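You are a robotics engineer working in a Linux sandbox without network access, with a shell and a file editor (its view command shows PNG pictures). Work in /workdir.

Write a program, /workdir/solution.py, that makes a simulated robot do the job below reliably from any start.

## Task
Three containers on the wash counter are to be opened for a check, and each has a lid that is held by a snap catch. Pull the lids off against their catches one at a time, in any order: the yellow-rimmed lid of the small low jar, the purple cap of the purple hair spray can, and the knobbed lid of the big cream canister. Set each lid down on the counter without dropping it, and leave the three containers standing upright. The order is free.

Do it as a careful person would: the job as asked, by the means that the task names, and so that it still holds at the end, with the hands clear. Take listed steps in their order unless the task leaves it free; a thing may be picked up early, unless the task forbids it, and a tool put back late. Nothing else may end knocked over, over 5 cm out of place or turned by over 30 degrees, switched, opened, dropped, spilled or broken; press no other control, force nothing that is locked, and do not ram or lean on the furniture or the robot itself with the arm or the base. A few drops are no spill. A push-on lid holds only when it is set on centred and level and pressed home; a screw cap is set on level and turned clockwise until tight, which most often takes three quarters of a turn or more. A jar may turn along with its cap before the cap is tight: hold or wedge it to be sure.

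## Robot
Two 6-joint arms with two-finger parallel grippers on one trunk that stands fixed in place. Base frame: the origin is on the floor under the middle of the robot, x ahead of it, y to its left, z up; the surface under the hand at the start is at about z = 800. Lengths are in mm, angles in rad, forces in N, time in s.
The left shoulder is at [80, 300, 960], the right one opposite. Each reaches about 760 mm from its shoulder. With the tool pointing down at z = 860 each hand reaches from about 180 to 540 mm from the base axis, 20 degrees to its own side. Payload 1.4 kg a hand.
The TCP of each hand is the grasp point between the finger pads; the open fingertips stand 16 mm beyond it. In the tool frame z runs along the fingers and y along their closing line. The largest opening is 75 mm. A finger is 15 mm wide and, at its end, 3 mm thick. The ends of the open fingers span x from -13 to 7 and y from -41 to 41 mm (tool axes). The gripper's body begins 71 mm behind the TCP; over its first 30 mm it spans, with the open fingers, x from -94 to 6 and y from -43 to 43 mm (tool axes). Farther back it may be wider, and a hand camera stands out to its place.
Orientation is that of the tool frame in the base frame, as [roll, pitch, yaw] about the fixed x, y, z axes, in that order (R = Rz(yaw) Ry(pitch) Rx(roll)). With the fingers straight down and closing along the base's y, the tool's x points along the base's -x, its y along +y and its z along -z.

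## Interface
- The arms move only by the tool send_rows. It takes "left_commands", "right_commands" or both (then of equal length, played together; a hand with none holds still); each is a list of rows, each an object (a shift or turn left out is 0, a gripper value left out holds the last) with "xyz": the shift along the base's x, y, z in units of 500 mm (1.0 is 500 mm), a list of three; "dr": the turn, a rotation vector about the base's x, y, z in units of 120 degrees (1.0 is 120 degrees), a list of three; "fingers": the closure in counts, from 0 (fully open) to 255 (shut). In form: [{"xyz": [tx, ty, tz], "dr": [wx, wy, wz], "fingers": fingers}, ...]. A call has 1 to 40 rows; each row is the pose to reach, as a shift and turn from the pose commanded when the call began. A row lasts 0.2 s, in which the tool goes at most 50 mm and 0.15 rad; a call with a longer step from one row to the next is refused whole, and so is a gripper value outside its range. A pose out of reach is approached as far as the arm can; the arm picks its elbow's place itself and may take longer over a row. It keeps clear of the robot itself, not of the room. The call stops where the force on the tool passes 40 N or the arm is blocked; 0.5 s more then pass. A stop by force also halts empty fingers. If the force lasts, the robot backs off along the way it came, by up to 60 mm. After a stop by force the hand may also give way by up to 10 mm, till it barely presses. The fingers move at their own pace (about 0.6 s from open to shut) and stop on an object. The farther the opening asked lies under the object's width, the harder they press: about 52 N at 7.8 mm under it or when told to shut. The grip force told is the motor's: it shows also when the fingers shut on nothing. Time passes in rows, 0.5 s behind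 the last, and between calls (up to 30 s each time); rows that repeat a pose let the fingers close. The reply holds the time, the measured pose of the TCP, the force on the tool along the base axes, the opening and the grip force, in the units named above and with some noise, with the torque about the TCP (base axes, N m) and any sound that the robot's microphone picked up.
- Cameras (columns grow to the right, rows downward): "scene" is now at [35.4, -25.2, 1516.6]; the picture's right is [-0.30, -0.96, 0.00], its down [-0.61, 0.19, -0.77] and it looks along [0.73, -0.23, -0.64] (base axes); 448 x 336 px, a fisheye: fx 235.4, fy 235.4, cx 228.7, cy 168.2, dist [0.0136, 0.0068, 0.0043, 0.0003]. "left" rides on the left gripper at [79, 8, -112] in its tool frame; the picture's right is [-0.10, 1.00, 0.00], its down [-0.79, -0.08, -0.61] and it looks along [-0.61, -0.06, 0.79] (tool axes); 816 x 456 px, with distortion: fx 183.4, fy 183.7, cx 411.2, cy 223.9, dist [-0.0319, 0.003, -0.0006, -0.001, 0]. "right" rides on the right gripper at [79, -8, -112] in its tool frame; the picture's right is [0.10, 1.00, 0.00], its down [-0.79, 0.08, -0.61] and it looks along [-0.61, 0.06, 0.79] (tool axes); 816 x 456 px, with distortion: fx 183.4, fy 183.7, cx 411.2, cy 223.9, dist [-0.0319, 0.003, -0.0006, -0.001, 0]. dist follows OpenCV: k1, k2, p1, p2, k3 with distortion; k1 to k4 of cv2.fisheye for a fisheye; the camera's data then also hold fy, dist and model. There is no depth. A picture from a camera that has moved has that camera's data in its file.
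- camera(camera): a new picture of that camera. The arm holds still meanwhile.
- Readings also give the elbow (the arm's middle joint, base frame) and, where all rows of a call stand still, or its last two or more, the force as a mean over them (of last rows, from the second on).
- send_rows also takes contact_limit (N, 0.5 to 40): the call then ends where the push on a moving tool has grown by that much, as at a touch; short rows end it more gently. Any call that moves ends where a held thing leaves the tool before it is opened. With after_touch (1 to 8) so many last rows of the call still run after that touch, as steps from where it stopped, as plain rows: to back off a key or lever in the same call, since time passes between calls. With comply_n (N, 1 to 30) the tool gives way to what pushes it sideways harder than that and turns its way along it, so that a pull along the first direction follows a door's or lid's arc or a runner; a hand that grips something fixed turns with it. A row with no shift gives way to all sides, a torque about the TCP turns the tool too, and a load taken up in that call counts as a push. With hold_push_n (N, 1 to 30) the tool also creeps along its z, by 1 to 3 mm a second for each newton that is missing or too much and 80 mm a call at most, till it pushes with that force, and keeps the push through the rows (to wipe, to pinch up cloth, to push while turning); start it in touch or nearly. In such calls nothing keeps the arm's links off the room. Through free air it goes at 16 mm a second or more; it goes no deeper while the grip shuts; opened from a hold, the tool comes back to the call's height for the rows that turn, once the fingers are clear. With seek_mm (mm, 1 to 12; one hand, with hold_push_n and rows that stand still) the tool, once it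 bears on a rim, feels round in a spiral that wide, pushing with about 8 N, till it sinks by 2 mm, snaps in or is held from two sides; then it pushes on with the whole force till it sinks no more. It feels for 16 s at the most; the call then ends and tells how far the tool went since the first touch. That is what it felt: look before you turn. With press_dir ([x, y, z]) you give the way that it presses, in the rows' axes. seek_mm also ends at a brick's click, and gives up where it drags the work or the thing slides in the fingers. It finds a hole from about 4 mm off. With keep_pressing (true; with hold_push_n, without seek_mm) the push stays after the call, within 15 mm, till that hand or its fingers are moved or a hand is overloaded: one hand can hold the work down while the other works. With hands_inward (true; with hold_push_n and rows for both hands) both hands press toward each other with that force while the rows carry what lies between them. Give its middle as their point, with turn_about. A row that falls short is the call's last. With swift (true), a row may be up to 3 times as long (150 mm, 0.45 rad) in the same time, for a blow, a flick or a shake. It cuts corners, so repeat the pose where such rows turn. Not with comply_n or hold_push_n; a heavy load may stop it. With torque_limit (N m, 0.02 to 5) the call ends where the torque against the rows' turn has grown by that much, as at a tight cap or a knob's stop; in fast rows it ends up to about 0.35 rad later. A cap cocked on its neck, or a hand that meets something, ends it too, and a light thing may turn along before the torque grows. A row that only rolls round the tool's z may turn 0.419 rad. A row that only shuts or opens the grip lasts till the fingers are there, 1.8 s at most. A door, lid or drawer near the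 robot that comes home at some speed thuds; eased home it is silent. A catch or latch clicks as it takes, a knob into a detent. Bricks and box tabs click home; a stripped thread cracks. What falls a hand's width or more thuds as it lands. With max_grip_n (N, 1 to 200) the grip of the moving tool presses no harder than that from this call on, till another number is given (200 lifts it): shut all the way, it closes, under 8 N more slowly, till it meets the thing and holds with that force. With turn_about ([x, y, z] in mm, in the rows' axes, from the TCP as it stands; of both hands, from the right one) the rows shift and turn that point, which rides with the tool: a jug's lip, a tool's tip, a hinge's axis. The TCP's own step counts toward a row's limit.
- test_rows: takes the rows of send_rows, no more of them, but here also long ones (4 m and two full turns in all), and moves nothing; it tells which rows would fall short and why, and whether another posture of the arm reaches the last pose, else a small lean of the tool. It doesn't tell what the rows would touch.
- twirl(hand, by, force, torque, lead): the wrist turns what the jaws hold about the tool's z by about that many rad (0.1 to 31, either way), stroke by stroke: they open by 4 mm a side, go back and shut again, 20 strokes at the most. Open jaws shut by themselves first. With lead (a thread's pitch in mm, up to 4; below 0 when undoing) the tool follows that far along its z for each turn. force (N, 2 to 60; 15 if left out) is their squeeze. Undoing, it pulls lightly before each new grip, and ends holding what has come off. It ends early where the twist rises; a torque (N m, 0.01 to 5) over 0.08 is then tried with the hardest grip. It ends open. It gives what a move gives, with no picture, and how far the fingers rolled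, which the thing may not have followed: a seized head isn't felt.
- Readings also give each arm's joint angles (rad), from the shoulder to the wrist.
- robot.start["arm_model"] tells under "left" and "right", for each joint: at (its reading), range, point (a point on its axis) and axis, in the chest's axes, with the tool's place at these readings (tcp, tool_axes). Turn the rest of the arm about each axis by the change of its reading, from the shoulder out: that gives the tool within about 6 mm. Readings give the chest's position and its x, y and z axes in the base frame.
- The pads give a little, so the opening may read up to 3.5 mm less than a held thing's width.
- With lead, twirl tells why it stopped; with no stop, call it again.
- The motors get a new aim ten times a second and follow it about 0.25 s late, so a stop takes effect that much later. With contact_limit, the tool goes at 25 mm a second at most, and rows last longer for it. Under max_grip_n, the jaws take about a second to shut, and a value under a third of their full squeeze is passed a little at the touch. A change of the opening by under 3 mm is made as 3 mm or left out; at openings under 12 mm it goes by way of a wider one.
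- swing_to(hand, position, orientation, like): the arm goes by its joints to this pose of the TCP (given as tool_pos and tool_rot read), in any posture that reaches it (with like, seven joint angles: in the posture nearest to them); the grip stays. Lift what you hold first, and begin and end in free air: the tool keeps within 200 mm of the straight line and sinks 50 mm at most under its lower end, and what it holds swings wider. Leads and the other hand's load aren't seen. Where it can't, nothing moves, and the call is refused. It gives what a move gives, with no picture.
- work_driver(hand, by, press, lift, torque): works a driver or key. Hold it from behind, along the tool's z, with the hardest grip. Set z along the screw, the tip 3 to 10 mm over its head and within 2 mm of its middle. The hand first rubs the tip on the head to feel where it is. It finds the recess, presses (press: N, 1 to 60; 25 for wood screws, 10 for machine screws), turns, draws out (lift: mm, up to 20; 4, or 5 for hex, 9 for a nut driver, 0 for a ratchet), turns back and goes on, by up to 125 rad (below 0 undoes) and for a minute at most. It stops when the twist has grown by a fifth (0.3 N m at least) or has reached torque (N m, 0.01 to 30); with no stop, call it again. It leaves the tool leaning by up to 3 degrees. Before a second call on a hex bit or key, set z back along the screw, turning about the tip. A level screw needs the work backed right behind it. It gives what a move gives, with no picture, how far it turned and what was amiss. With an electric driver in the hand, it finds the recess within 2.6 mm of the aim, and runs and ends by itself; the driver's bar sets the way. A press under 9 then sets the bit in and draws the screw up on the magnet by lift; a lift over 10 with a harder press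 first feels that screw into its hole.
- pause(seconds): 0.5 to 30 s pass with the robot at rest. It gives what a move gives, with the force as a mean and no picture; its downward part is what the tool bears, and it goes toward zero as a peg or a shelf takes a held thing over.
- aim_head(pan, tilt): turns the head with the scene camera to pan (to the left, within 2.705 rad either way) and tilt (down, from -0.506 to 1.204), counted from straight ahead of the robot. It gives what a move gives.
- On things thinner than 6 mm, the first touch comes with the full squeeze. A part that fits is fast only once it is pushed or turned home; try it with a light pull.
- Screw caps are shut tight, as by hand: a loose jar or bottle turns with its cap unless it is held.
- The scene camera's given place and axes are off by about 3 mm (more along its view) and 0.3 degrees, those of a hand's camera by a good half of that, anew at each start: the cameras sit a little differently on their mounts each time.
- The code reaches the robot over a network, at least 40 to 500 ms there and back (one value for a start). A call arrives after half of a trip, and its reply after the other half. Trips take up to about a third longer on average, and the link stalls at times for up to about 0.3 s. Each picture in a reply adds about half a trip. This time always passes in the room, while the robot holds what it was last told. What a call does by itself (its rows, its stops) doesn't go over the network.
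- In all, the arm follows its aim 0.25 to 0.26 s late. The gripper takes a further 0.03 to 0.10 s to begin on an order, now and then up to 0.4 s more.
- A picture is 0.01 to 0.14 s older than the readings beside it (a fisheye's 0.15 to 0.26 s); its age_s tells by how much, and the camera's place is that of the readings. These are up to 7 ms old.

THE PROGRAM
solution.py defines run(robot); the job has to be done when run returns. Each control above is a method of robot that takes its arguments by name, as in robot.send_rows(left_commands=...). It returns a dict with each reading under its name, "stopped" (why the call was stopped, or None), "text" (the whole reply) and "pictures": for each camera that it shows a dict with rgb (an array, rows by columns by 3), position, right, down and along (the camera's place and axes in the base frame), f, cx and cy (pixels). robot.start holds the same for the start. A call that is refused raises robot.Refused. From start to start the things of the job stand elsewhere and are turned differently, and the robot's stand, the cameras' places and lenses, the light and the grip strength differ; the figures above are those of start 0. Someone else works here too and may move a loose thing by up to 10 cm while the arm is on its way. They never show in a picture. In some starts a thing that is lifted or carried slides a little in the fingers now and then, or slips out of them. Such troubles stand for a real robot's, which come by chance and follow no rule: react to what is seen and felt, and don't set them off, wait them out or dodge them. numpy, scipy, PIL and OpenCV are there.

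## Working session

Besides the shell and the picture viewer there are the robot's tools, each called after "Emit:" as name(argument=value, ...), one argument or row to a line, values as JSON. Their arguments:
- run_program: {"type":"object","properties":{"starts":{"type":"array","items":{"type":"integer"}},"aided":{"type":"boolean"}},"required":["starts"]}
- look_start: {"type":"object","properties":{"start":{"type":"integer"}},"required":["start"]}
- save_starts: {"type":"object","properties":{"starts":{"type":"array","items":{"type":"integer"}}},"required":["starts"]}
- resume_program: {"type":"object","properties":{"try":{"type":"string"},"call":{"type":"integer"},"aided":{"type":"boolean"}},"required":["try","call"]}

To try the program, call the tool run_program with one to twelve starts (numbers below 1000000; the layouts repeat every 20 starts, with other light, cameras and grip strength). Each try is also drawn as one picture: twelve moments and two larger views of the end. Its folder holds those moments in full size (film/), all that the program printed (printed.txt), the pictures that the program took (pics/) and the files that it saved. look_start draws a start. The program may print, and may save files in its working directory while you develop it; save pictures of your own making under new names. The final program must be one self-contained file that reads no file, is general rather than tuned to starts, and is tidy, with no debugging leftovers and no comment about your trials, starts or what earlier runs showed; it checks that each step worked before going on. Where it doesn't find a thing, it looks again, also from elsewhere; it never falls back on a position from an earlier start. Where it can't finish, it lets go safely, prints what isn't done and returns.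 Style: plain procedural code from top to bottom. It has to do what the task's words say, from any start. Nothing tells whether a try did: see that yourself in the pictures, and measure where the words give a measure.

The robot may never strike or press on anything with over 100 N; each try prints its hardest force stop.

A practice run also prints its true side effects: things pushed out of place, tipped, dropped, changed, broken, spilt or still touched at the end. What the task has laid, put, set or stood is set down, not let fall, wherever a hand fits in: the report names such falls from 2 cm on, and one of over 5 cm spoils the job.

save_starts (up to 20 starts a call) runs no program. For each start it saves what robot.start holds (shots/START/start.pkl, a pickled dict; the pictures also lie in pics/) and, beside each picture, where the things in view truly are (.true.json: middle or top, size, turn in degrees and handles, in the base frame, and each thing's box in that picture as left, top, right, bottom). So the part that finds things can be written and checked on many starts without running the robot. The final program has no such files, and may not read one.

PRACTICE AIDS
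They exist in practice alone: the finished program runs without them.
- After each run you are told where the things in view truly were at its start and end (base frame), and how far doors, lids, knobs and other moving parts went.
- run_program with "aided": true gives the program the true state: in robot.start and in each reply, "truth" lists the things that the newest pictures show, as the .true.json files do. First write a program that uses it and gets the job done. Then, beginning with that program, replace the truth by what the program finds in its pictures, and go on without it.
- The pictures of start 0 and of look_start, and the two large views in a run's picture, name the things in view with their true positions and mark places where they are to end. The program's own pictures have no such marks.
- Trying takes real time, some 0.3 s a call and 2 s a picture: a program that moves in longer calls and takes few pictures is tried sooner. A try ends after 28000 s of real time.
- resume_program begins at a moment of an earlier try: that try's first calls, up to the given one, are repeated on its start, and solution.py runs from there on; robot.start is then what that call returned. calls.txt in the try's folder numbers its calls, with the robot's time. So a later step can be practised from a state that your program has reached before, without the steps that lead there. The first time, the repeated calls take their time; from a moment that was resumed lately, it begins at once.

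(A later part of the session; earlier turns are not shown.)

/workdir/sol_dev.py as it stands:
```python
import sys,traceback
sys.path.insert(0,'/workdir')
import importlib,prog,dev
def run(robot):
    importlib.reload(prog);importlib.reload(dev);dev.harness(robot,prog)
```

View /workdir/runs/035_start6001/film.png

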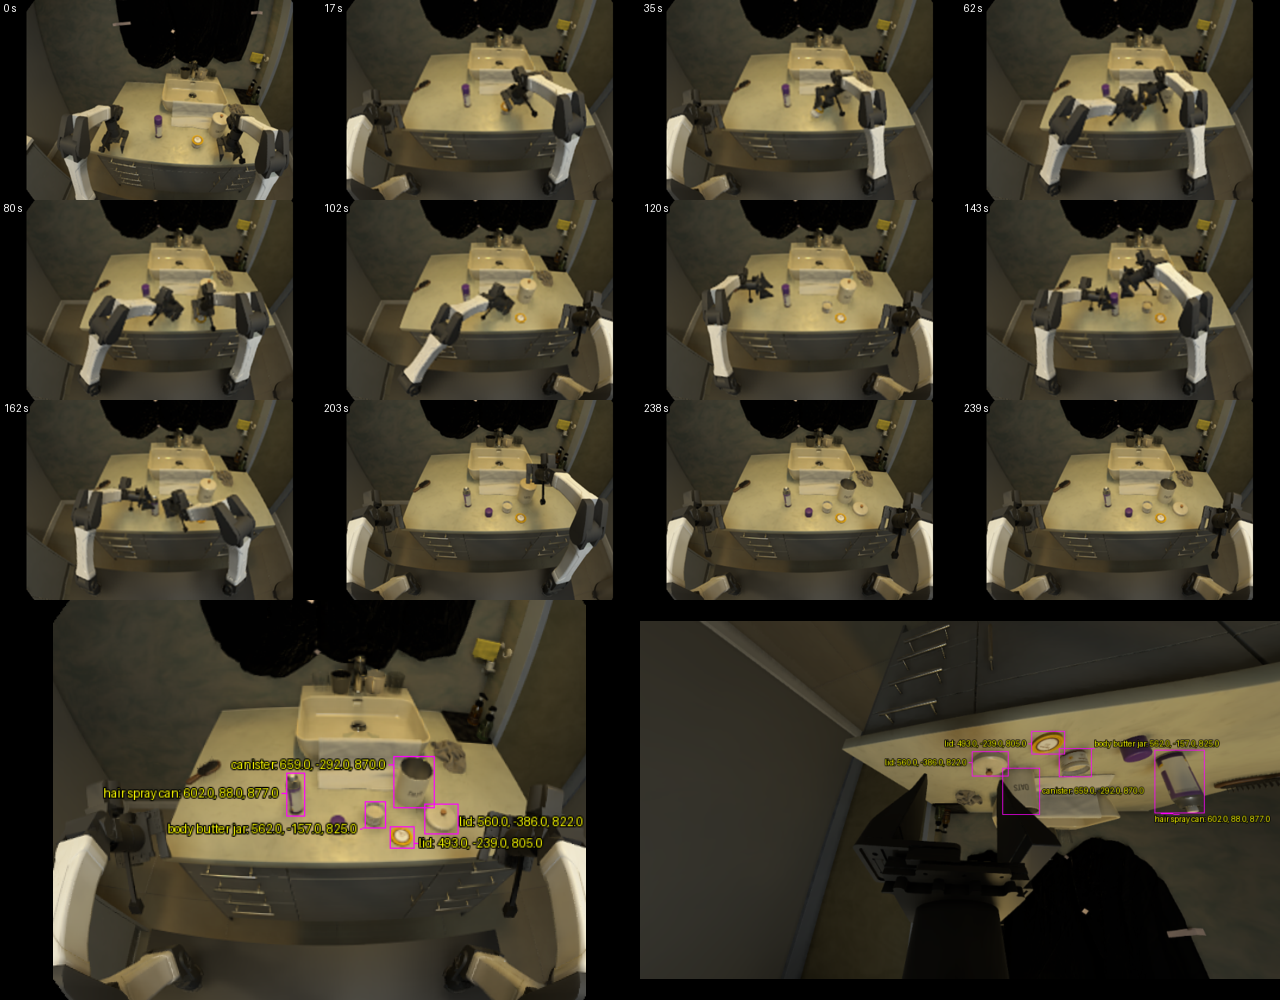

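View /workdir/runs/035_start6006/film.png

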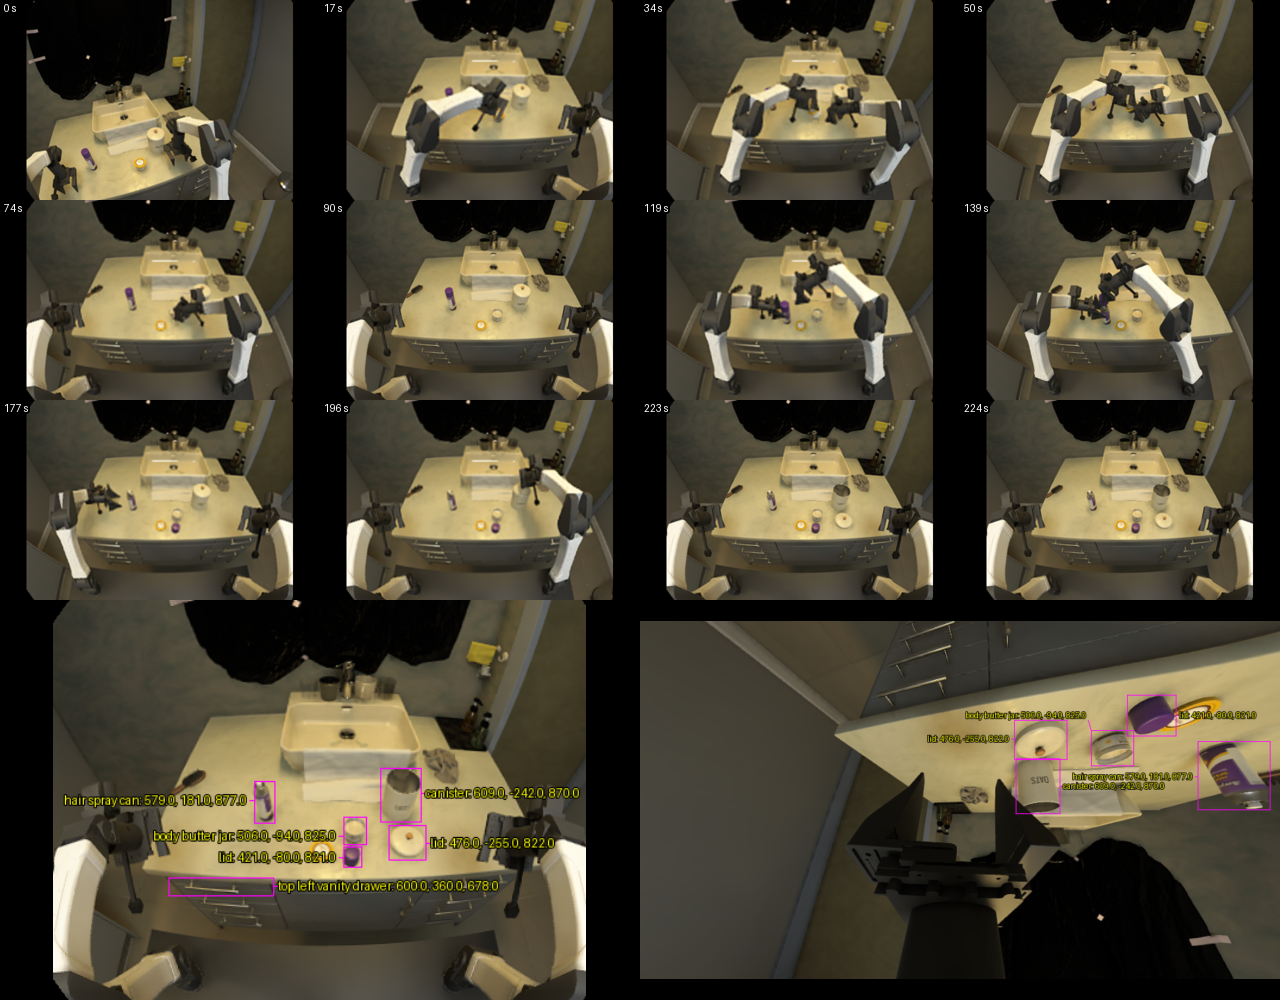

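Emit:
run_program(
  starts=[6013,6014,6015,6016,6017,6018,6019,31415,271828,161803,414213,866025],
)

```text
start 6013: the program ran to its end; ended at 238 s after 142 calls; force stops 0; side effects: none; picture: runs/036_start6013/film.png
truly, at the start (base frame, mm): body butter jar middle [500.0, -50.0, 825.0], turned -90.0 degrees; hair spray can middle [526.0, 202.0, 877.0], turned -59.0 degrees; canister middle [607.0, -192.0, 869.0], turned -91.0 degrees; lid middle [526.0, 202.0, 944.0], turned -59.0 degrees; lid middle [604.0, -190.0, 945.0], turned -91.0 degrees; lid middle [500.0, -50.0, 848.0], turned -90.0 degrees; top left vanity drawer middle [600.0, 410.0, 678.0], slid to 0.0 (shut 0.0, open 465.0); top right vanity drawer middle [600.0, -504.0, 678.0], slid to 0.0 (shut 0.0, open 465.0); second left vanity drawer middle [600.0, 410.0, 547.0], slid to 0.0 (shut 0.0, open 465.0); towel middle [747.0, -65.0, 841.0], its own corners [[641.0, 117.0, 806.0], [634.0, -242.0, 814.0], [856.0, -245.0, 834.0], [856.0, 120.0, 832.0]], 45% lying open; hairbrush middle [726.0, 563.0, 820.0], turned -42.0 degrees; second right vanity drawer middle [600.0, -504.0, 547.0], slid to 0.0 (shut 0.0, open 465.0)
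truly, at the end (base frame, mm): body butter jar middle [502.0, -39.0, 825.0], turned -90.0 degrees; hair spray can middle [521.0, 202.0, 877.0], turned -58.0 degrees; canister middle [606.0, -192.0, 869.0], turned -91.0 degrees; lid middle [454.0, 341.0, 821.0], turned 30.0 degrees; lid middle [464.0, -174.0, 822.0], turned -84.0 degrees
truly, parts that move: top left vanity drawer slides from 0 (shut) to 465 (open) mm: 0 at the start, 0 to 0 on the way, 0 at the end; top right vanity drawer slides from 0 (shut) to 465 (open) mm: 0 at the start, 0 to 0 on the way, 0 at the end; second left vanity drawer slides from 0 (shut) to 465 (open) mm: 0 at the start, 0 to 0 on the way, 0 at the end; second right vanity drawer slides from 0 (shut) to 465 (open) mm: 0 at the start, 0 to 0 on the way, 0 at the end; pop-up plug slides from 0 (shut) to 11 (open) mm: -0 at the start, -0 to -0 on the way, -0 at the end
The lid of the jar is off and lies on the counter.
The lid of the can is off and lies on the counter.
The lid of the canister is off and lies on the counter.

start 6014: the program ran to its end; ended at 230 s after 132 calls; force stops 0; side effects: none; picture: runs/036_start6014/film.png
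truly, at the start (base frame, mm): body butter jar middle [350.0, -100.0, 825.0], turned -90.0 degrees; hair spray can middle [423.0, 26.0, 877.0], turned 166.0 degrees; canister middle [457.0, -242.0, 869.0], turned -91.0 degrees; lid middle [350.0, -100.0, 848.0], turned -90.0 degrees; lid middle [454.0, -240.0, 945.0], turned -91.0 degrees; top left vanity drawer middle [450.0, 360.0, 678.0], slid to 0.0 (shut 0.0, open 465.0); lid middle [423.0, 26.0, 944.0], turned 166.0 degrees; hairbrush middle [576.0, 513.0, 820.0], turned -42.0 degrees; towel middle [597.0, -115.0, 841.0], its own corners [[491.0, 67.0, 806.0], [484.0, -292.0, 814.0], [706.0, -295.0, 834.0], [706.0, 70.0, 832.0]], 45% lying open; second left vanity drawer middle [450.0, 360.0, 547.0], slid to 0.0 (shut 0.0, open 465.0); top right vanity drawer middle [450.0, -554.0, 678.0], slid to 0.0 (shut 0.0, open 465.0)
truly, at the end (base frame, mm): body butter jar middle [360.0, -104.0, 825.0], turned -92.0 degrees; hair spray can middle [423.0, 25.0, 877.0], turned 166.0 degrees; canister middle [456.0, -241.0, 870.0], turned -91.0 degrees; lid middle [354.0, -348.0, 822.0], turned -138.0 degrees; lid middle [303.0, -193.0, 805.0], turned -62.0 degrees; top left vanity drawer middle [450.0, 360.0, 678.0], slid to 0.0 (shut 0.0, open 465.0); hairbrush middle [576.0, 513.0, 820.0], turned -42.0 degrees; lid middle [320.0, 22.0, 821.0], turned 118.0 degrees; top right vanity drawer middle [450.0, -554.0, 678.0], slid to 0.0 (shut 0.0, open 465.0); towel middle [597.0, -115.0, 841.0], its own corners [[491.0, 67.0, 806.0], [484.0, -292.0, 814.0], [706.0, -295.0, 834.0], [706.0, 70.0, 832.0]], 45% lying open; cleaning cloth middle [685.0, -482.0, 815.0], its own corners [[628.0, -474.0, 822.0], [712.0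, -496.0, 834.0], [746.0, -413.0, 804.0], [665.0, -407.0, 813.0]], 41% lying open
truly, parts that move: top left vanity drawer slides from 0 (shut) to 465 (open) mm: 0 at the start, 0 to 0 on the way, 0 at the end; second left vanity drawer slides from 0 (shut) to 465 (open) mm: 0 at the start, 0 to 0 on the way, 0 at the end; top right vanity drawer slides from 0 (shut) to 465 (open) mm: 0 at the start, 0 to 0 on the way, 0 at the end; pop-up plug slides from 0 (shut) to 11 (open) mm: -0 at the start, -0 to -0 on the way, -0 at the end; second right vanity drawer slides from 0 (shut) to 465 (open) mm: 0 at the start, 0 to 0 on the way, 0 at the end
The lid of the jar is off and lies on the counter.
The lid of the can is off and lies on the counter.
The lid of the canister is off and lies on the counter.

start 6015: the program ran to its end; ended at 310 s after 165 calls; force stops 0; side effects: none; picture: runs/036_start6015/film.png
truly, at the start (base frame, mm): body butter jar middle [500.0, -50.0, 825.0], turned -90.0 degrees; hair spray can middle [524.0, 108.0, 877.0], turned -51.0 degrees; canister middle [607.0, -192.0, 869.0], turned -91.0 degrees; lid middle [524.0, 108.0, 944.0], turned -51.0 degrees; lid middle [604.0, -190.0, 945.0], turned -91.0 degrees; lid middle [500.0, -50.0, 848.0], turned -90.0 degrees; top left vanity drawer middle [600.0, 410.0, 678.0], slid to 0.0 (shut 0.0, open 465.0); top right vanity drawer middle [600.0, -504.0, 678.0], slid to 0.0 (shut 0.0, open 465.0); second left vanity drawer middle [600.0, 410.0, 547.0], slid to 0.0 (shut 0.0, open 465.0); towel middle [747.0, -65.0, 841.0], its own corners [[641.0, 117.0, 806.0], [634.0, -242.0, 814.0], [856.0, -245.0, 834.0], [856.0, 120.0, 832.0]], 45% lying open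; hairbrush middle [726.0, 563.0, 820.0], turned -42.0 degrees; second right vanity drawer middle [600.0, -504.0, 547.0], slid to 0.0 (shut 0.0, open 465.0)
truly, at the end (base frame, mm): body butter jar middle [508.0, -37.0, 825.0], turned -86.0 degrees; hair spray can middle [525.0, 107.0, 877.0], turned -51.0 degrees; canister middle [609.0, -193.0, 869.0], turned -91.0 degrees; lid middle [436.0, 363.0, 805.0], turned -74.0 degrees; lid middle [534.0, -309.0, 822.0], turned -102.0 degrees; lid middle [430.0, 27.0, 821.0], turned -99.0 degrees
truly, parts that move: top left vanity drawer slides from 0 (shut) to 465 (open) mm: 0 at the start, 0 to 0 on the way, 0 at the end; top right vanity drawer slides from 0 (shut) to 465 (open) mm: 0 at the start, 0 to 0 on the way, 0 at the end; second left vanity drawer slides from 0 (shut) to 465 (open) mm: 0 at the start, 0 to 0 on the way, 0 at the end; second right vanity drawer slides from 0 (shut) to 465 (open) mm: 0 at the start, 0 to 0 on the way, 0 at the end; third left vanity drawer slides from 0 (shut) to 465 (open) mm: 0 at the start, 0 to 0 on the way, 0 at the end; pop-up plug slides from 0 (shut) to 11 (open) mm: -0 at the start, -0 to -0 on the way, -0 at the end
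The lid of the jar is off and lies on the counter.
The lid of the can is off and lies on the counter.
The lid of the canister is off and lies on the counter.

start 6016: the program ran to its end; ended at 286 s after 150 calls; force stops 0; side effects: none; picture: runs/036_start6016/film.png
truly, at the start (base frame, mm): body butter jar middle [450.0, -50.0, 825.0], turned -90.0 degrees; hair spray can middle [478.0, 264.0, 877.0], turned -31.0 degrees; canister middle [557.0, -192.0, 869.0], turned -91.0 degrees; lid middle [478.0, 264.0, 944.0], turned -31.0 degrees; lid middle [554.0, -190.0, 945.0], turned -91.0 degrees; lid middle [450.0, -50.0, 848.0], turned -90.0 degrees; top right vanity drawer middle [550.0, -504.0, 678.0], slid to 0.0 (shut 0.0, open 465.0); top left vanity drawer middle [550.0, 410.0, 678.0], slid to 0.0 (shut 0.0, open 465.0); towel middle [697.0, -65.0, 841.0], its own corners [[591.0, 117.0, 806.0], [584.0, -242.0, 814.0], [806.0, -245.0, 834.0], [806.0, 120.0, 832.0]], 45% lying open; cleaning cloth middle [785.0, -432.0, 815.0], its own corners [[728.0, -424.0, 822.0], [812.0, -446.0, 834.0], [846.0, -363.0, 804.0], [765.0, -357.0, 813.0]], 41% lying open; second right vanity drawer middle [550.0, -504.0, 547.0], slid to 0.0 (shut 0.0, open 465.0); second left vanity drawer middle [550.0, 410.0, 547.0], slid to 0.0 (shut 0.0, open 465.0)
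truly, at the end (base frame, mm): body butter jar middle [457.0, -48.0, 825.0], turned -90.0 degrees; hair spray can middle [476.0, 263.0, 877.0], turned -31.0 degrees; canister middle [559.0, -193.0, 869.0], turned -91.0 degrees; lid middle [413.0, 319.0, 821.0], turned 82.0 degrees; lid middle [421.0, -170.0, 822.0], turned -81.0 degrees; lid middle [404.0, 62.0, 805.0], turned -57.0 degrees; top left vanity drawer middle [550.0, 410.0, 678.0], slid to 0.0 (shut 0.0, open 465.0); top right vanity drawer middle [550.0, -504.0, 678.0], slid to 0.0 (shut 0.0, open 465.0)
truly, parts that move: top right vanity drawer slides from 0 (shut) to 465 (open) mm: 0 at the start, 0 to 0 on the way, 0 at the end; top left vanity drawer slides from 0 (shut) to 465 (open) mm: 0 at the start, 0 to 0 on the way, 0 at the end; second right vanity drawer slides from 0 (shut) to 465 (open) mm: 0 at the start, 0 to 0 on the way, 0 at the end; second left vanity drawer slides from 0 (shut) to 465 (open) mm: 0 at the start, 0 to 0 on the way, 0 at the end; pop-up plug slides from 0 (shut) to 11 (open) mm: -0 at the start, -0 to -0 on the way, -0 at the end
The lid of the jar is off and lies on the counter.
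The lid of the can is off and lies on the counter.
The lid of the canister is off and lies on the counter.

start 6017: the program ran to its end; ended at 300 s after 142 calls; force stops 0; side effects: none; picture: runs/036_start6017/film.png
truly, at the start (base frame, mm): body butter jar middle [500.0, 0.0, 825.0], turned -90.0 degrees; hair spray can middle [551.0, 224.0, 877.0], turned 102.0 degrees; canister middle [607.0, -142.0, 869.0], turned -91.0 degrees; lid middle [551.0, 224.0, 944.0], turned 102.0 degrees; lid middle [604.0, -140.0, 945.0], turned -91.0 degrees; lid middle [500.0, 0.0, 848.0], turned -90.0 degrees; top right vanity drawer middle [600.0, -454.0, 678.0], slid to 0.0 (shut 0.0, open 465.0); top left vanity drawer middle [600.0, 460.0, 678.0], slid to 0.0 (shut 0.0, open 465.0); second right vanity drawer middle [600.0, -454.0, 547.0], slid to 0.0 (shut 0.0, open 465.0); second left vanity drawer middle [600.0, 460.0, 547.0], slid to 0.0 (shut 0.0, open 465.0)
truly, at the end (base frame, mm): body butter jar middle [513.0, -2.0, 825.0], turned -96.0 degrees; hair spray can middle [548.0, 223.0, 877.0], turned 102.0 degrees; canister middle [607.0, -142.0, 869.0], turned -91.0 degrees; lid middle [590.0, 456.0, 805.0], turned -56.0 degrees; lid middle [469.0, -123.0, 822.0], turned -85.0 degrees; lid middle [429.0, 33.0, 821.0], turned 46.0 degrees; top left vanity drawer middle [600.0, 460.0, 678.0], slid to 0.0 (shut 0.0, open 465.0)
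truly, parts that move: top right vanity drawer slides from 0 (shut) to 465 (open) mm: 0 at the start, 0 to 0 on the way, 0 at the end; top left vanity drawer slides from 0 (shut) to 465 (open) mm: 0 at the start, 0 to 0 on the way, 0 at the end; second right vanity drawer slides from 0 (shut) to 465 (open) mm: 0 at the start, 0 to 0 on the way, 0 at the end; second left vanity drawer slides from 0 (shut) to 465 (open) mm: 0 at the start, 0 to 0 on the way, 0 at the end; third left vanity drawer slides from 0 (shut) to 465 (open) mm: 0 at the start, 0 to 0 on the way, 0 at the end; pop-up plug slides from 0 (shut) to 11 (open) mm: -0 at the start, -0 to -0 on the way, -0 at the end
The lid of the jar is off and lies on the counter.
The lid of the can is off and lies on the counter.
The lid of the canister is off and lies on the counter.

start 6018: the program ran to its end; ended at 208 s after 132 calls; force stops 0; side effects: none; picture: runs/036_start6018/film.png
truly, at the start (base frame, mm): body butter jar middle [400.0, -150.0, 825.0], turned -90.0 degrees; hair spray can middle [445.0, -22.0, 877.0], turned 20.0 degrees; canister middle [507.0, -292.0, 869.0], turned -91.0 degrees; lid middle [400.0, -150.0, 848.0], turned -90.0 degrees; lid middle [504.0, -290.0, 945.0], turned -91.0 degrees; top left vanity drawer middle [500.0, 310.0, 678.0], slid to 0.0 (shut 0.0, open 465.0); hairbrush middle [626.0, 463.0, 820.0], turned -42.0 degrees; lid middle [445.0, -22.0, 944.0], turned 20.0 degrees; second left vanity drawer middle [500.0, 310.0, 547.0], slid to 0.0 (shut 0.0, open 465.0); towel middle [647.0, -165.0, 841.0], its own corners [[541.0, 17.0, 806.0], [534.0, -342.0, 814.0], [756.0, -345.0, 834.0], [756.0, 20.0, 832.0]], 45% lying open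; top right vanity drawer middle [500.0, -604.0, 678.0], slid to 0.0 (shut 0.0, open 465.0)
truly, at the end (base frame, mm): body butter jar middle [406.0, -155.0, 825.0], turned -96.0 degrees; hair spray can middle [445.0, -23.0, 877.0], turned 20.0 degrees; canister middle [506.0, -293.0, 870.0], turned -91.0 degrees; lid middle [368.0, -384.0, 822.0], turned -105.0 degrees; lid middle [346.0, -258.0, 805.0], turned -124.0 degrees; top left vanity drawer middle [500.0, 310.0, 678.0], slid to 0.0 (shut 0.0, open 465.0); hairbrush middle [626.0, 463.0, 820.0], turned -42.0 degrees; lid middle [347.0, -42.0, 821.0], turned -27.0 degrees; top right vanity drawer middle [500.0, -604.0, 678.0], slid to 0.0 (shut 0.0, open 465.0)
truly, parts that move: top left vanity drawer slides from 0 (shut) to 465 (open) mm: 0 at the start, 0 to 0 on the way, 0 at the end; second left vanity drawer slides from 0 (shut) to 465 (open) mm: 0 at the start, 0 to 0 on the way, 0 at the end; top right vanity drawer slides from 0 (shut) to 465 (open) mm: 0 at the start, 0 to 0 on the way, 0 at the end; pop-up plug slides from 0 (shut) to 11 (open) mm: -0 at the start, -0 to -0 on the way, -0 at the end; second right vanity drawer slides from 0 (shut) to 465 (open) mm: 0 at the start, 0 to 0 on the way, 0 at the end
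The lid of the jar is off and lies on the counter.
The lid of the can is off and lies on the counter.
The lid of the canister is off and lies on the counter.

start 6019: the program ran to its end; ended at 267 s after 141 calls; force stops 0; side effects: none; picture: runs/036_start6019/film.png
truly, at the start (base frame, mm): body butter jar middle [400.0, 0.0, 825.0], turned -90.0 degrees; hair spray can middle [432.0, 123.0, 877.0], turned -59.0 degrees; canister middle [507.0, -142.0, 869.0], turned -91.0 degrees; lid middle [432.0, 123.0, 944.0], turned -59.0 degrees; lid middle [504.0, -140.0, 945.0], turned -91.0 degrees; top right vanity drawer middle [500.0, -454.0, 678.0], slid to 0.0 (shut 0.0, open 465.0); top left vanity drawer middle [500.0, 460.0, 678.0], slid to 0.0 (shut 0.0, open 465.0); lid middle [400.0, 0.0, 848.0], turned -90.0 degrees; cleaning cloth middle [735.0, -382.0, 815.0], its own corners [[678.0, -374.0, 822.0], [762.0, -396.0, 834.0], [796.0, -313.0, 804.0], [715.0, -307.0, 813.0]], 41% lying open; towel middle [647.0, -15.0, 841.0], its own corners [[541.0, 167.0, 806.0], [534.0, -192.0, 814.0], [756.0, -195.0, 834.0], [756.0, 170.0, 832.0]], 45% lying open; second right vanity drawer middle [500.0, -454.0, 547.0], slid to 0.0 (shut 0.0, open 465.0); second left vanity drawer middle [500.0, 460.0, 547.0], slid to 0.0 (shut 0.0, open 465.0); hairbrush middle [626.0, 613.0, 820.0], turned -42.0 degrees
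truly, at the end (base frame, mm): body butter jar middle [404.0, -4.0, 825.0], turned -102.0 degrees; hair spray can middle [429.0, 121.0, 877.0], turned -59.0 degrees; canister middle [508.0, -142.0, 869.0], turned -91.0 degrees; lid middle [446.0, -291.0, 822.0], turned -111.0 degrees; lid middle [335.0, 118.0, 821.0], turned -100.0 degrees; lid middle [347.0, -115.0, 805.0], turned -98.0 degrees; top right vanity drawer middle [500.0, -454.0, 678.0], slid to 0.0 (shut 0.0, open 465.0); top left vanity drawer middle [500.0, 460.0, 678.0], slid to 0.0 (shut 0.0, open 465.0); hairbrush middle [626.0, 613.0, 820.0], turned -42.0 degrees
truly, parts that move: top right vanity drawer slides from 0 (shut) to 465 (open) mm: 0 at the start, 0 to 0 on the way, 0 at the end; top left vanity drawer slides from 0 (shut) to 465 (open) mm: 0 at the start, 0 to 0 on the way, 0 at the end; second right vanity drawer slides from 0 (shut) to 465 (open) mm: 0 at the start, 0 to 0 on the way, 0 at the end; second left vanity drawer slides from 0 (shut) to 465 (open) mm: 0 at the start, 0 to 0 on the way, 0 at the end; pop-up plug slides from 0 (shut) to 11 (open) mm: -0 at the start, -0 to -0 on the way, -0 at the end
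The lid of the jar is off and lies on the counter.
The lid of the can is off and lies on the counter.
The lid of the canister is off and lies on the counter.

start 31415: the program ran to its end; ended at 285 s after 159 calls; force stops 0; side effects: none; picture: runs/036_start31415/film.png
truly, at the start (base frame, mm): body butter jar middle [500.0, -50.0, 825.0], turned -90.0 degrees; hair spray can middle [524.0, 108.0, 877.0], turned -51.0 degrees; canister middle [607.0, -192.0, 869.0], turned -91.0 degrees; lid middle [604.0, -190.0, 945.0], turned -91.0 degrees; lid middle [524.0, 108.0, 944.0], turned -51.0 degrees; lid middle [500.0, -50.0, 848.0], turned -90.0 degrees; top left vanity drawer middle [600.0, 410.0, 678.0], slid to 0.0 (shut 0.0, open 465.0); top right vanity drawer middle [600.0, -504.0, 678.0], slid to 0.0 (shut 0.0, open 465.0); second left vanity drawer middle [600.0, 410.0, 547.0], slid to 0.0 (shut 0.0, open 465.0); towel middle [747.0, -65.0, 841.0], its own corners [[641.0, 117.0, 806.0], [634.0, -242.0, 814.0], [856.0, -245.0, 834.0], [856.0, 120.0, 832.0]], 45% lying open; hairbrush middle [726.0, 563.0, 820.0], turned -42.0 degrees; second right vanity drawer middle [600.0, -504.0, 547.0], slid to 0.0 (shut 0.0, open 465.0)
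truly, at the end (base frame, mm): body butter jar middle [499.0, -36.0, 825.0], turned -89.0 degrees; hair spray can middle [524.0, 107.0, 877.0], turned -52.0 degrees; canister middle [607.0, -192.0, 870.0], turned -91.0 degrees; lid middle [440.0, 374.0, 805.0], turned -67.0 degrees; lid middle [462.0, -163.0, 822.0], turned -82.0 degrees; lid middle [430.0, 35.0, 821.0], turned -100.0 degrees
truly, parts that move: top left vanity drawer slides from 0 (shut) to 465 (open) mm: 0 at the start, 0 to 0 on the way, 0 at the end; top right vanity drawer slides from 0 (shut) to 465 (open) mm: 0 at the start, 0 to 0 on the way, 0 at the end; second left vanity drawer slides from 0 (shut) to 465 (open) mm: 0 at the start, 0 to 0 on the way, 0 at the end; second right vanity drawer slides from 0 (shut) to 465 (open) mm: 0 at the start, 0 to 0 on the way, 0 at the end; third left vanity drawer slides from 0 (shut) to 465 (open) mm: 0 at the start, 0 to 0 on the way, 0 at the end; pop-up plug slides from 0 (shut) to 11 (open) mm: -0 at the start, -0 to -0 on the way, -0 at the end
The lid of the jar is off and lies on the counter.
The lid of the can is off and lies on the counter.
The lid of the canister is off and lies on the counter.

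start 271828: the program ran to its end; ended at 304 s after 203 calls; force stops 0; side effects: none; picture: runs/036_start271828/film.png
truly, at the start (base frame, mm): body butter jar middle [450.0, -50.0, 825.0], turned -90.0 degrees; hair spray can middle [520.0, 67.0, 877.0], turned 150.0 degrees; canister middle [557.0, -192.0, 869.0], turned -91.0 degrees; lid middle [554.0, -190.0, 945.0], turned -91.0 degrees; lid middle [450.0, -50.0, 848.0], turned -90.0 degrees; lid middle [520.0, 67.0, 944.0], turned 150.0 degrees; top left vanity drawer middle [550.0, 410.0, 678.0], slid to 0.0 (shut 0.0, open 465.0); top right vanity drawer middle [550.0, -504.0, 678.0], slid to 0.0 (shut 0.0, open 465.0); towel middle [697.0, -65.0, 841.0], its own corners [[591.0, 117.0, 806.0], [584.0, -242.0, 814.0], [806.0, -245.0, 834.0], [806.0, 120.0, 832.0]], 45% lying open; second left vanity drawer middle [550.0, 410.0, 547.0], slid to 0.0 (shut 0.0, open 465.0); hairbrush middle [676.0, 563.0, 820.0], turned -42.0 degrees; cleaning cloth middle [785.0, -432.0, 815.0], its own corners [[728.0, -424.0, 822.0], [812.0, -446.0, 834.0], [846.0, -363.0, 804.0], [765.0, -357.0, 813.0]], 41% lying open; second right vanity drawer middle [550.0, -504.0, 547.0], slid to 0.0 (shut 0.0, open 465.0)
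truly, at the end (base frame, mm): body butter jar middle [457.0, -58.0, 825.0], turned -106.0 degrees; hair spray can middle [525.0, 67.0, 877.0], turned 150.0 degrees; canister middle [557.0, -192.0, 869.0], turned -91.0 degrees; lid middle [460.0, -297.0, 822.0], turned -98.0 degrees; lid middle [395.0, -161.0, 805.0], turned -114.0 degrees; lid middle [411.0, 36.0, 821.0], turned 74.0 degrees; top left vanity drawer middle [550.0, 410.0, 678.0], slid to 0.0 (shut 0.0, open 465.0); top right vanity drawer middle [550.0, -504.0, 678.0], slid to 0.0 (shut 0.0, open 465.0)
truly, parts that move: top left vanity drawer slides from 0 (shut) to 465 (open) mm: 0 at the start, 0 to 0 on the way, 0 at the end; top right vanity drawer slides from 0 (shut) to 465 (open) mm: 0 at the start, 0 to 0 on the way, 0 at the end; second left vanity drawer slides from 0 (shut) to 465 (open) mm: 0 at the start, 0 to 0 on the way, 0 at the end; second right vanity drawer slides from 0 (shut) to 465 (open) mm: 0 at the start, 0 to 0 on the way, 0 at the end; pop-up plug slides from 0 (shut) to 11 (open) mm: -0 at the start, -0 to -0 on the way, -0 at the end
Working on the can: the lid of the can did not come off
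The lid of the jar is off and lies on the counter.
The lid of the can is off and lies on the counter.
The lid of the canister is off and lies on the counter.

start 161803: the program ran to its end; ended at 223 s after 137 calls; force stops 0; side effects: none; picture: runs/036_start161803/film.png
truly, at the start (base frame, mm): body butter jar middle [450.0, 0.0, 825.0], turned -90.0 degrees; hair spray can middle [470.0, 256.0, 877.0], turned 45.0 degrees; canister middle [557.0, -142.0, 869.0], turned -91.0 degrees; lid middle [470.0, 256.0, 944.0], turned 45.0 degrees; lid middle [554.0, -140.0, 945.0], turned -91.0 degrees; top right vanity drawer middle [550.0, -454.0, 678.0], slid to 0.0 (shut 0.0, open 465.0); lid middle [450.0, 0.0, 848.0], turned -90.0 degrees; top left vanity drawer middle [550.0, 460.0, 678.0], slid to 0.0 (shut 0.0, open 465.0); second right vanity drawer middle [550.0, -454.0, 547.0], slid to 0.0 (shut 0.0, open 465.0); cleaning cloth middle [785.0, -382.0, 815.0], its own corners [[728.0, -374.0, 822.0], [812.0, -396.0, 834.0], [846.0, -313.0, 804.0], [765.0, -307.0, 813.0]], 41% lying open; towel middle [697.0, -15.0, 841.0], its own corners [[591.0, 167.0, 806.0], [584.0, -192.0, 814.0], [806.0, -195.0, 834.0], [806.0, 170.0, 832.0]], 45% lying open; second left vanity drawer middle [550.0, 460.0, 547.0], slid to 0.0 (shut 0.0, open 465.0)
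truly, at the end (base frame, mm): body butter jar middle [448.0, 1.0, 825.0], turned -88.0 degrees; hair spray can middle [465.0, 256.0, 877.0], turned 45.0 degrees; canister middle [557.0, -142.0, 869.0], turned -91.0 degrees; lid middle [411.0, 326.0, 821.0], turned 90.0 degrees; lid middle [416.0, -137.0, 822.0], turned -85.0 degrees; lid middle [411.0, 107.0, 805.0], turned -51.0 degrees; top left vanity drawer middle [550.0, 460.0, 678.0], slid to 0.0 (shut 0.0, open 465.0); top right vanity drawer middle [550.0, -454.0, 678.0], slid to 0.0 (shut 0.0, open 465.0)
truly, parts that move: top right vanity drawer slides from 0 (shut) to 465 (open) mm: 0 at the start, 0 to 0 on the way, 0 at the end; top left vanity drawer slides from 0 (shut) to 465 (open) mm: 0 at the start, 0 to 0 on the way, 0 at the end; second right vanity drawer slides from 0 (shut) to 465 (open) mm: 0 at the start, 0 to 0 on the way, 0 at the end; second left vanity drawer slides from 0 (shut) to 465 (open) mm: 0 at the start, 0 to 0 on the way, 0 at the end; pop-up plug slides from 0 (shut) to 11 (open) mm: -0 at the start, -0 to -0 on the way, -0 at the end
The lid of the jar is off and lies on the counter.
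The lid of the can is off and lies on the counter.
The lid of the canister is off and lies on the counter.

start 414213: the program ran to its end; ended at 300 s after 188 calls; force stops 0; side effects: none; picture: runs/036_start414213/film.png
truly, at the start (base frame, mm): body butter jar middle [500.0, -50.0, 825.0], turned -90.0 degrees; hair spray can middle [526.0, 202.0, 877.0], turned -59.0 degrees; canister middle [607.0, -192.0, 869.0], turned -91.0 degrees; lid middle [526.0, 202.0, 944.0], turned -59.0 degrees; lid middle [604.0, -190.0, 945.0], turned -91.0 degrees; lid middle [500.0, -50.0, 848.0], turned -90.0 degrees; top left vanity drawer middle [600.0, 410.0, 678.0], slid to 0.0 (shut 0.0, open 465.0); top right vanity drawer middle [600.0, -504.0, 678.0], slid to 0.0 (shut 0.0, open 465.0); second left vanity drawer middle [600.0, 410.0, 547.0], slid to 0.0 (shut 0.0, open 465.0); towel middle [747.0, -65.0, 841.0], its own corners [[641.0, 117.0, 806.0], [634.0, -242.0, 814.0], [856.0, -245.0, 834.0], [856.0, 120.0, 832.0]], 45% lying open; hairbrush middle [726.0, 563.0, 820.0], turned -42.0 degrees; second right vanity drawer middle [600.0, -504.0, 547.0], slid to 0.0 (shut 0.0, open 465.0)
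truly, at the end (base frame, mm): body butter jar middle [502.0, -41.0, 825.0], turned -85.0 degrees; hair spray can middle [525.0, 198.0, 877.0], turned -60.0 degrees; canister middle [607.0, -192.0, 870.0], turned -91.0 degrees; lid middle [545.0, -344.0, 822.0], turned -105.0 degrees; lid middle [417.0, -73.0, 821.0], turned -128.0 degrees; lid middle [430.0, 57.0, 805.0], turned -119.0 degrees
truly, parts that move: top left vanity drawer slides from 0 (shut) to 465 (open) mm: 0 at the start, 0 to 0 on the way, 0 at the end; top right vanity drawer slides from 0 (shut) to 465 (open) mm: 0 at the start, 0 to 0 on the way, 0 at the end; second left vanity drawer slides from 0 (shut) to 465 (open) mm: 0 at the start, 0 to 0 on the way, 0 at the end; second right vanity drawer slides from 0 (shut) to 465 (open) mm: 0 at the start, 0 to 0 on the way, 0 at the end; pop-up plug slides from 0 (shut) to 11 (open) mm: -0 at the start, -0 to -0 on the way, -0 at the end
Working on the can: the lid of the can did not come off
The lid of the jar is off and lies on the counter.
The lid of the can is off and lies on the counter.
The lid of the canister is off and lies on the counter.

start 866025: the program ran to its end; ended at 280 s after 152 calls; force stops 0; side effects: none; picture: runs/036_start866025/film.png
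truly, at the start (base frame, mm): body butter jar middle [450.0, 50.0, 825.0], turned -90.0 degrees; hair spray can middle [496.0, 202.0, 877.0], turned 69.0 degrees; canister middle [557.0, -92.0, 869.0], turned -91.0 degrees; lid middle [496.0, 202.0, 944.0], turned 69.0 degrees; lid middle [450.0, 50.0, 848.0], turned -90.0 degrees; lid middle [554.0, -90.0, 945.0], turned -91.0 degrees; top right vanity drawer middle [550.0, -404.0, 678.0], slid to 0.0 (shut 0.0, open 465.0); top left vanity drawer middle [550.0, 510.0, 678.0], slid to 0.0 (shut 0.0, open 465.0); second right vanity drawer middle [550.0, -404.0, 547.0], slid to 0.0 (shut 0.0, open 465.0); cleaning cloth middle [785.0, -332.0, 815.0], its own corners [[728.0, -324.0, 822.0], [812.0, -346.0, 834.0], [846.0, -263.0, 804.0], [765.0, -257.0, 813.0]], 41% lying open; towel middle [697.0, 35.0, 841.0], its own corners [[591.0, 217.0, 806.0], [584.0, -142.0, 814.0], [806.0, -145.0, 834.0], [806.0, 220.0, 832.0]], 45% lying open; second left vanity drawer middle [550.0, 510.0, 547.0], slid to 0.0 (shut 0.0, open 465.0)
truly, at the end (base frame, mm): body butter jar middle [447.0, 54.0, 825.0], turned -95.0 degrees; hair spray can middle [498.0, 200.0, 877.0], turned 69.0 degrees; canister middle [560.0, -91.0, 870.0], turned -92.0 degrees; lid middle [510.0, 409.0, 805.0], turned -50.0 degrees; lid middle [361.0, 90.0, 821.0], turned 20.0 degrees; lid middle [420.0, -85.0, 822.0], turned -82.0 degrees; top right vanity drawer middle [550.0, -404.0, 678.0], slid to 0.0 (shut 0.0, open 465.0); top left vanity drawer middle [550.0, 510.0, 678.0], slid to 0.0 (shut 0.0, open 465.0)
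truly, parts that move: top right vanity drawer slides from 0 (shut) to 465 (open) mm: 0 at the start, 0 to 0 on the way, 0 at the end; top left vanity drawer slides from 0 (shut) to 465 (open) mm: 0 at the start, 0 to 0 on the way, 0 at the end; second right vanity drawer slides from 0 (shut) to 465 (open) mm: 0 at the start, 0 to 0 on the way, 0 at the end; second left vanity drawer slides from 0 (shut) to 465 (open) mm: 0 at the start, 0 to 0 on the way, 0 at the end; third left vanity drawer slides from 0 (shut) to 465 (open) mm: 0 at the start, 0 to 0 on the way, 0 at the end; pop-up plug slides from 0 (shut) to 11 (open) mm: -0 at the start, -0 to -0 on the way, -0 at the end
The lid of the jar is off and lies on the counter.
The lid of the can is off and lies on the counter.
The lid of the canister is off and lies on the counter.
```

```bash
cd /workdir && ls runs/036_start271828 runs/036_start271828/pics | head -70; sed -n 85,112p runs/036_start271828/calls.txt | cut -c1-200
```

```text
runs/036_start271828:
calls.txt
film
film.png
pics
printed.txt
solution.py

runs/036_start271828/pics:
000_left.json
000_left.png
000_right.json
000_right.png
000_scene.json
000_scene.png
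002_scene.json
002_scene.png
008_scene.json
008_scene.png
011_scene.json
011_scene.png
012_right.json
012_right.png
016_right.json
016_right.png
027_scene.json
027_scene.png
028_left.json
028_left.png
030_left.json
030_left.png
052_scene.json
052_scene.png
089_scene.json
089_scene.png
090_scene.json
090_scene.png
093_scene.json
093_scene.png
094_left.json
094_left.png
097_left.json
097_left.png
113_scene.json
113_scene.png
114_right.json
114_right.png
116_right.json
116_right.png
142_scene.json
142_scene.png
144_scene.json
144_scene.png
145_left.json
145_left.png
148_left.json
148_left.png
164_scene.json
164_scene.png
165_right.json
165_right.png
167_right.json
167_right.png
176_scene.json
176_scene.png
205_scene.json
205_scene.png
206_scene.json
206_scene.png
208_scene.json
85 126.9 s send_rows
86 128.3 s send_rows
87 129.4 s send_rows
88 130.4 s send_rows
89 131.4 s send_rows
90 132.3 s send_rows
91 133.3 s send_rows
92 139.1 s send_rows
93 139.1 s camera
94 139.3 s camera
95 141.1 s send_rows
96 141.1 s camera
97 142.7 s send_rows
98 143.6 s send_rows
99 145.2 s send_rows
100 147.3 s send_rows
101 150.3 s send_rows
102 151.3 s send_rows
103 152.8 s send_rows
104 155.0 s send_rows
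105 160.8 s send_rows
106 162.2 s send_rows
107 163.9 s send_rows
108 164.9 s send_rows
109 166.0 s send_rows
110 167.0 s send_rows
111 167.9 s send_rows
112 168.9 s send_rows
```

```bash
cd /workdir && cat lg.py; cat stats.py
```

```text
import sys,pickle,numpy as np
np.set_printoptions(precision=1,suppress=True,linewidth=200)
L=pickle.load(open(sys.argv[1]+'/log.pkl','rb'));h=sys.argv[4]
for i in range(int(sys.argv[2]),min(len(L),int(sys.argv[3])+1)):
    n,kw,r=L[i]
    if h+'_tool_pos' not in r: continue
    c=kw.get(h+'_commands')
    s=f"cmd {500*np.array(c[-1]['xyz'])} {120*np.array(c[-1]['dr'])} n{len(c)}" if c else '-'
    print(i,r['t'],s,'pos',np.array(r[h+'_tool_pos']),np.degrees(r[h+'_tool_rot']),'F',np.array(r[h+'_force']),'q',np.degrees(r[h+'_joint angles']).round().astype(int),r[h+'_finger_gap'],r['stopped'] or '',[l[:100] for l in r['text'].split('\n') if l.strip() and not l.startswith(('t:','left_','right_','chest','head pan','left joints','right joints'))] or '')
import glob,sys,re,numpy as np
from collections import defaultdict
S=defaultdict(list)
for r in sorted(sum((glob.glob(f'runs/{p}*') for p in sys.argv[1:]),[])):
    name=None;lastpull=0;nl=defaultdict(int);down=None
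    for l in open(r+'/trace.txt'):
        w=l.split()
        if len(w)<2: continue
        if w[1]=='look':
            name=w[3];nl[name]+=1;m=re.search(r'share (\S+) surprise (\S+)',l);S[f'share {name} {nl[name]}'].append((-float(m[1]),r[9:]));S[f'surprise {name} {nl[name]}'].append((float(m[2]),r[9:]))
        if w[1]=='settled' and nl[name]%2==0: S[f'settled {name} {nl[name]}'].append((float(w[3]),r[9:]))
        if w[1]=='pull': lastpull=int(w[2])
        if w[1]=='off': S['force '+name].append((lastpull,r[9:]));S['rise '+name].append((-float(w[2]),r[9:]))
        if w[1]=='down': down=float(w[3])
        if w[1]=='landed': S['land '+name].append((down,r[9:]));S['land- '+name].append((-down,r[9:]))
        if w[1]=='take': S[f'gap {name} {nl[name]}'].append((float(w[3]),r[9:]));S[f'gap- {name} {nl[name]}'].append((-float(w[3]),r[9:]))
        if w[1]=='route': S['route z'].append((max(p[2] for p in eval(l[l.index('[['):])[1:-1]),r[9:])) if '[[' in l else None;S['route n'].append((int(w[2]),r[9:]))
        if 'SETBACK' in l or w[0]=='#' and 'pop' not in l: print(r,l[:150].rstrip())
for k in sorted(S):
    v=sorted(S[k],reverse=True);print(f'{k:22s} n={len(v):3d} median {np.median([x[0] for x in v]):7.2f} worst',' '.join(f'{a}@{b[5:]}' for a,b in v[:3]))
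```

```bash
cd /workdir && cp sol_dev.py solution.py && python stats.py 02 03 2>/dev/null | grep -E 'force|rise|gap|SETB' | cut -c1-160; ls -d runs/*/trace.txt | wc -l; for f in runs/0[23]*/trace.txt; do awk '/look/{n=$4} /\] pull/{p=$3} /\] off/{printf "%s:%s ", substr(n,1,4), p; p=0}' $f; done | tr ' ' '\n' | sort | uniq -c | sort -k2,2V | awk '{printf "%s x%s, ", $2,$1}'
```

```text
runs/020_start212 [115] SETBACK something is in the way of the right hand
runs/020_start212 [134] SETBACK something is in the way of the right hand
runs/020_start212 [153] SETBACK something is in the way of the right hand
runs/020_start212 [172] SETBACK something is in the way of the right hand
runs/020_start212 [191] SETBACK something is in the way of the right hand
runs/020_start212 [210] SETBACK something is in the way of the right hand
81
cani:0 x15, cani:1 x14, cani:2 x24, cani:3 x4, cani:4 x1, can:1 x13, can:2 x10, can:3 x5, can:4 x13, can:5 x10, can:6 x3, can:7 x1, can:can x3, jar:1 x9, jar:2 x6, jar:3 x8, jar:4 x20, jar:5 x6, jar:7 x1, jar:8 x1, jar:9 x1, jar:10 x1, jar:can x1, jar:jar x4, 
```

Emit:
run_program(
  starts=[271828,414213],
)

```text
start 271828: the program ran to its end; ended at 222 s after 152 calls; force stops 0; side effects: none; picture: runs/037_start271828/film.png
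truly, at the start (base frame, mm): body butter jar middle [450.0, -50.0, 825.0], turned -90.0 degrees; hair spray can middle [520.0, 67.0, 877.0], turned 150.0 degrees; canister middle [557.0, -192.0, 869.0], turned -91.0 degrees; lid middle [554.0, -190.0, 945.0], turned -91.0 degrees; lid middle [450.0, -50.0, 848.0], turned -90.0 degrees; lid middle [520.0, 67.0, 944.0], turned 150.0 degrees; top left vanity drawer middle [550.0, 410.0, 678.0], slid to 0.0 (shut 0.0, open 465.0); top right vanity drawer middle [550.0, -504.0, 678.0], slid to 0.0 (shut 0.0, open 465.0); towel middle [697.0, -65.0, 841.0], its own corners [[591.0, 117.0, 806.0], [584.0, -242.0, 814.0], [806.0, -245.0, 834.0], [806.0, 120.0, 832.0]], 45% lying open; second left vanity drawer middle [550.0, 410.0, 547.0], slid to 0.0 (shut 0.0, open 465.0); hairbrush middle [676.0, 563.0, 820.0], turned -42.0 degrees; cleaning cloth middle [785.0, -432.0, 815.0], its own corners [[728.0, -424.0, 822.0], [812.0, -446.0, 834.0], [846.0, -363.0, 804.0], [765.0, -357.0, 813.0]], 41% lying open; second right vanity drawer middle [550.0, -504.0, 547.0], slid to 0.0 (shut 0.0, open 465.0)
truly, at the end (base frame, mm): body butter jar middle [455.0, -56.0, 825.0], turned -92.0 degrees; hair spray can middle [522.0, 69.0, 877.0], turned 150.0 degrees; canister middle [558.0, -192.0, 869.0], turned -91.0 degrees; lid middle [459.0, -294.0, 822.0], turned -98.0 degrees; lid middle [391.0, -162.0, 805.0], turned -111.0 degrees; lid middle [403.0, 57.0, 821.0], turned 95.0 degrees; top left vanity drawer middle [550.0, 410.0, 678.0], slid to 0.0 (shut 0.0, open 465.0); top right vanity drawer middle [550.0, -504.0, 678.0], slid to 0.0 (shut 0.0, open 465.0)
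truly, parts that move: top left vanity drawer slides from 0 (shut) to 465 (open) mm: 0 at the start, 0 to 0 on the way, 0 at the end; top right vanity drawer slides from 0 (shut) to 465 (open) mm: 0 at the start, 0 to 0 on the way, 0 at the end; second left vanity drawer slides from 0 (shut) to 465 (open) mm: 0 at the start, 0 to 0 on the way, 0 at the end; second right vanity drawer slides from 0 (shut) to 465 (open) mm: 0 at the start, 0 to 0 on the way, 0 at the end; pop-up plug slides from 0 (shut) to 11 (open) mm: -0 at the start, -0 to -0 on the way, -0 at the end
The lid of the jar is off and lies on the counter.
The lid of the can is off and lies on the counter.
The lid of the canister is off and lies on the counter.

start 414213: the program ran to its end; ended at 237 s after 154 calls; force stops 0; side effects: none; picture: runs/037_start414213/film.png
truly, at the start (base frame, mm): body butter jar middle [500.0, -50.0, 825.0], turned -90.0 degrees; hair spray can middle [526.0, 202.0, 877.0], turned -59.0 degrees; canister middle [607.0, -192.0, 869.0], turned -91.0 degrees; lid middle [526.0, 202.0, 944.0], turned -59.0 degrees; lid middle [604.0, -190.0, 945.0], turned -91.0 degrees; lid middle [500.0, -50.0, 848.0], turned -90.0 degrees; top left vanity drawer middle [600.0, 410.0, 678.0], slid to 0.0 (shut 0.0, open 465.0); top right vanity drawer middle [600.0, -504.0, 678.0], slid to 0.0 (shut 0.0, open 465.0); second left vanity drawer middle [600.0, 410.0, 547.0], slid to 0.0 (shut 0.0, open 465.0); towel middle [747.0, -65.0, 841.0], its own corners [[641.0, 117.0, 806.0], [634.0, -242.0, 814.0], [856.0, -245.0, 834.0], [856.0, 120.0, 832.0]], 45% lying open; hairbrush middle [726.0, 563.0, 820.0], turned -42.0 degrees; second right vanity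 drawer middle [600.0, -504.0, 547.0], slid to 0.0 (shut 0.0, open 465.0)
truly, at the end (base frame, mm): body butter jar middle [500.0, -39.0, 825.0], turned -91.0 degrees; hair spray can middle [529.0, 199.0, 877.0], turned -60.0 degrees; canister middle [608.0, -192.0, 869.0], turned -91.0 degrees; lid middle [414.0, 166.0, 821.0], turned -107.0 degrees; lid middle [471.0, -166.0, 822.0], turned -82.0 degrees; lid middle [429.0, 60.0, 805.0], turned -66.0 degrees
truly, parts that move: top left vanity drawer slides from 0 (shut) to 465 (open) mm: 0 at the start, 0 to 0 on the way, 0 at the end; top right vanity drawer slides from 0 (shut) to 465 (open) mm: 0 at the start, 0 to 0 on the way, 0 at the end; second left vanity drawer slides from 0 (shut) to 465 (open) mm: 0 at the start, 0 to 0 on the way, 0 at the end; second right vanity drawer slides from 0 (shut) to 465 (open) mm: 0 at the start, 0 to 0 on the way, 0 at the end; pop-up plug slides from 0 (shut) to 11 (open) mm: -0 at the start, -0 to -0 on the way, -0 at the end
The lid of the jar is off and lies on the counter.
The lid of the can is off and lies on the counter.
The lid of the canister is off and lies on the counter.
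```

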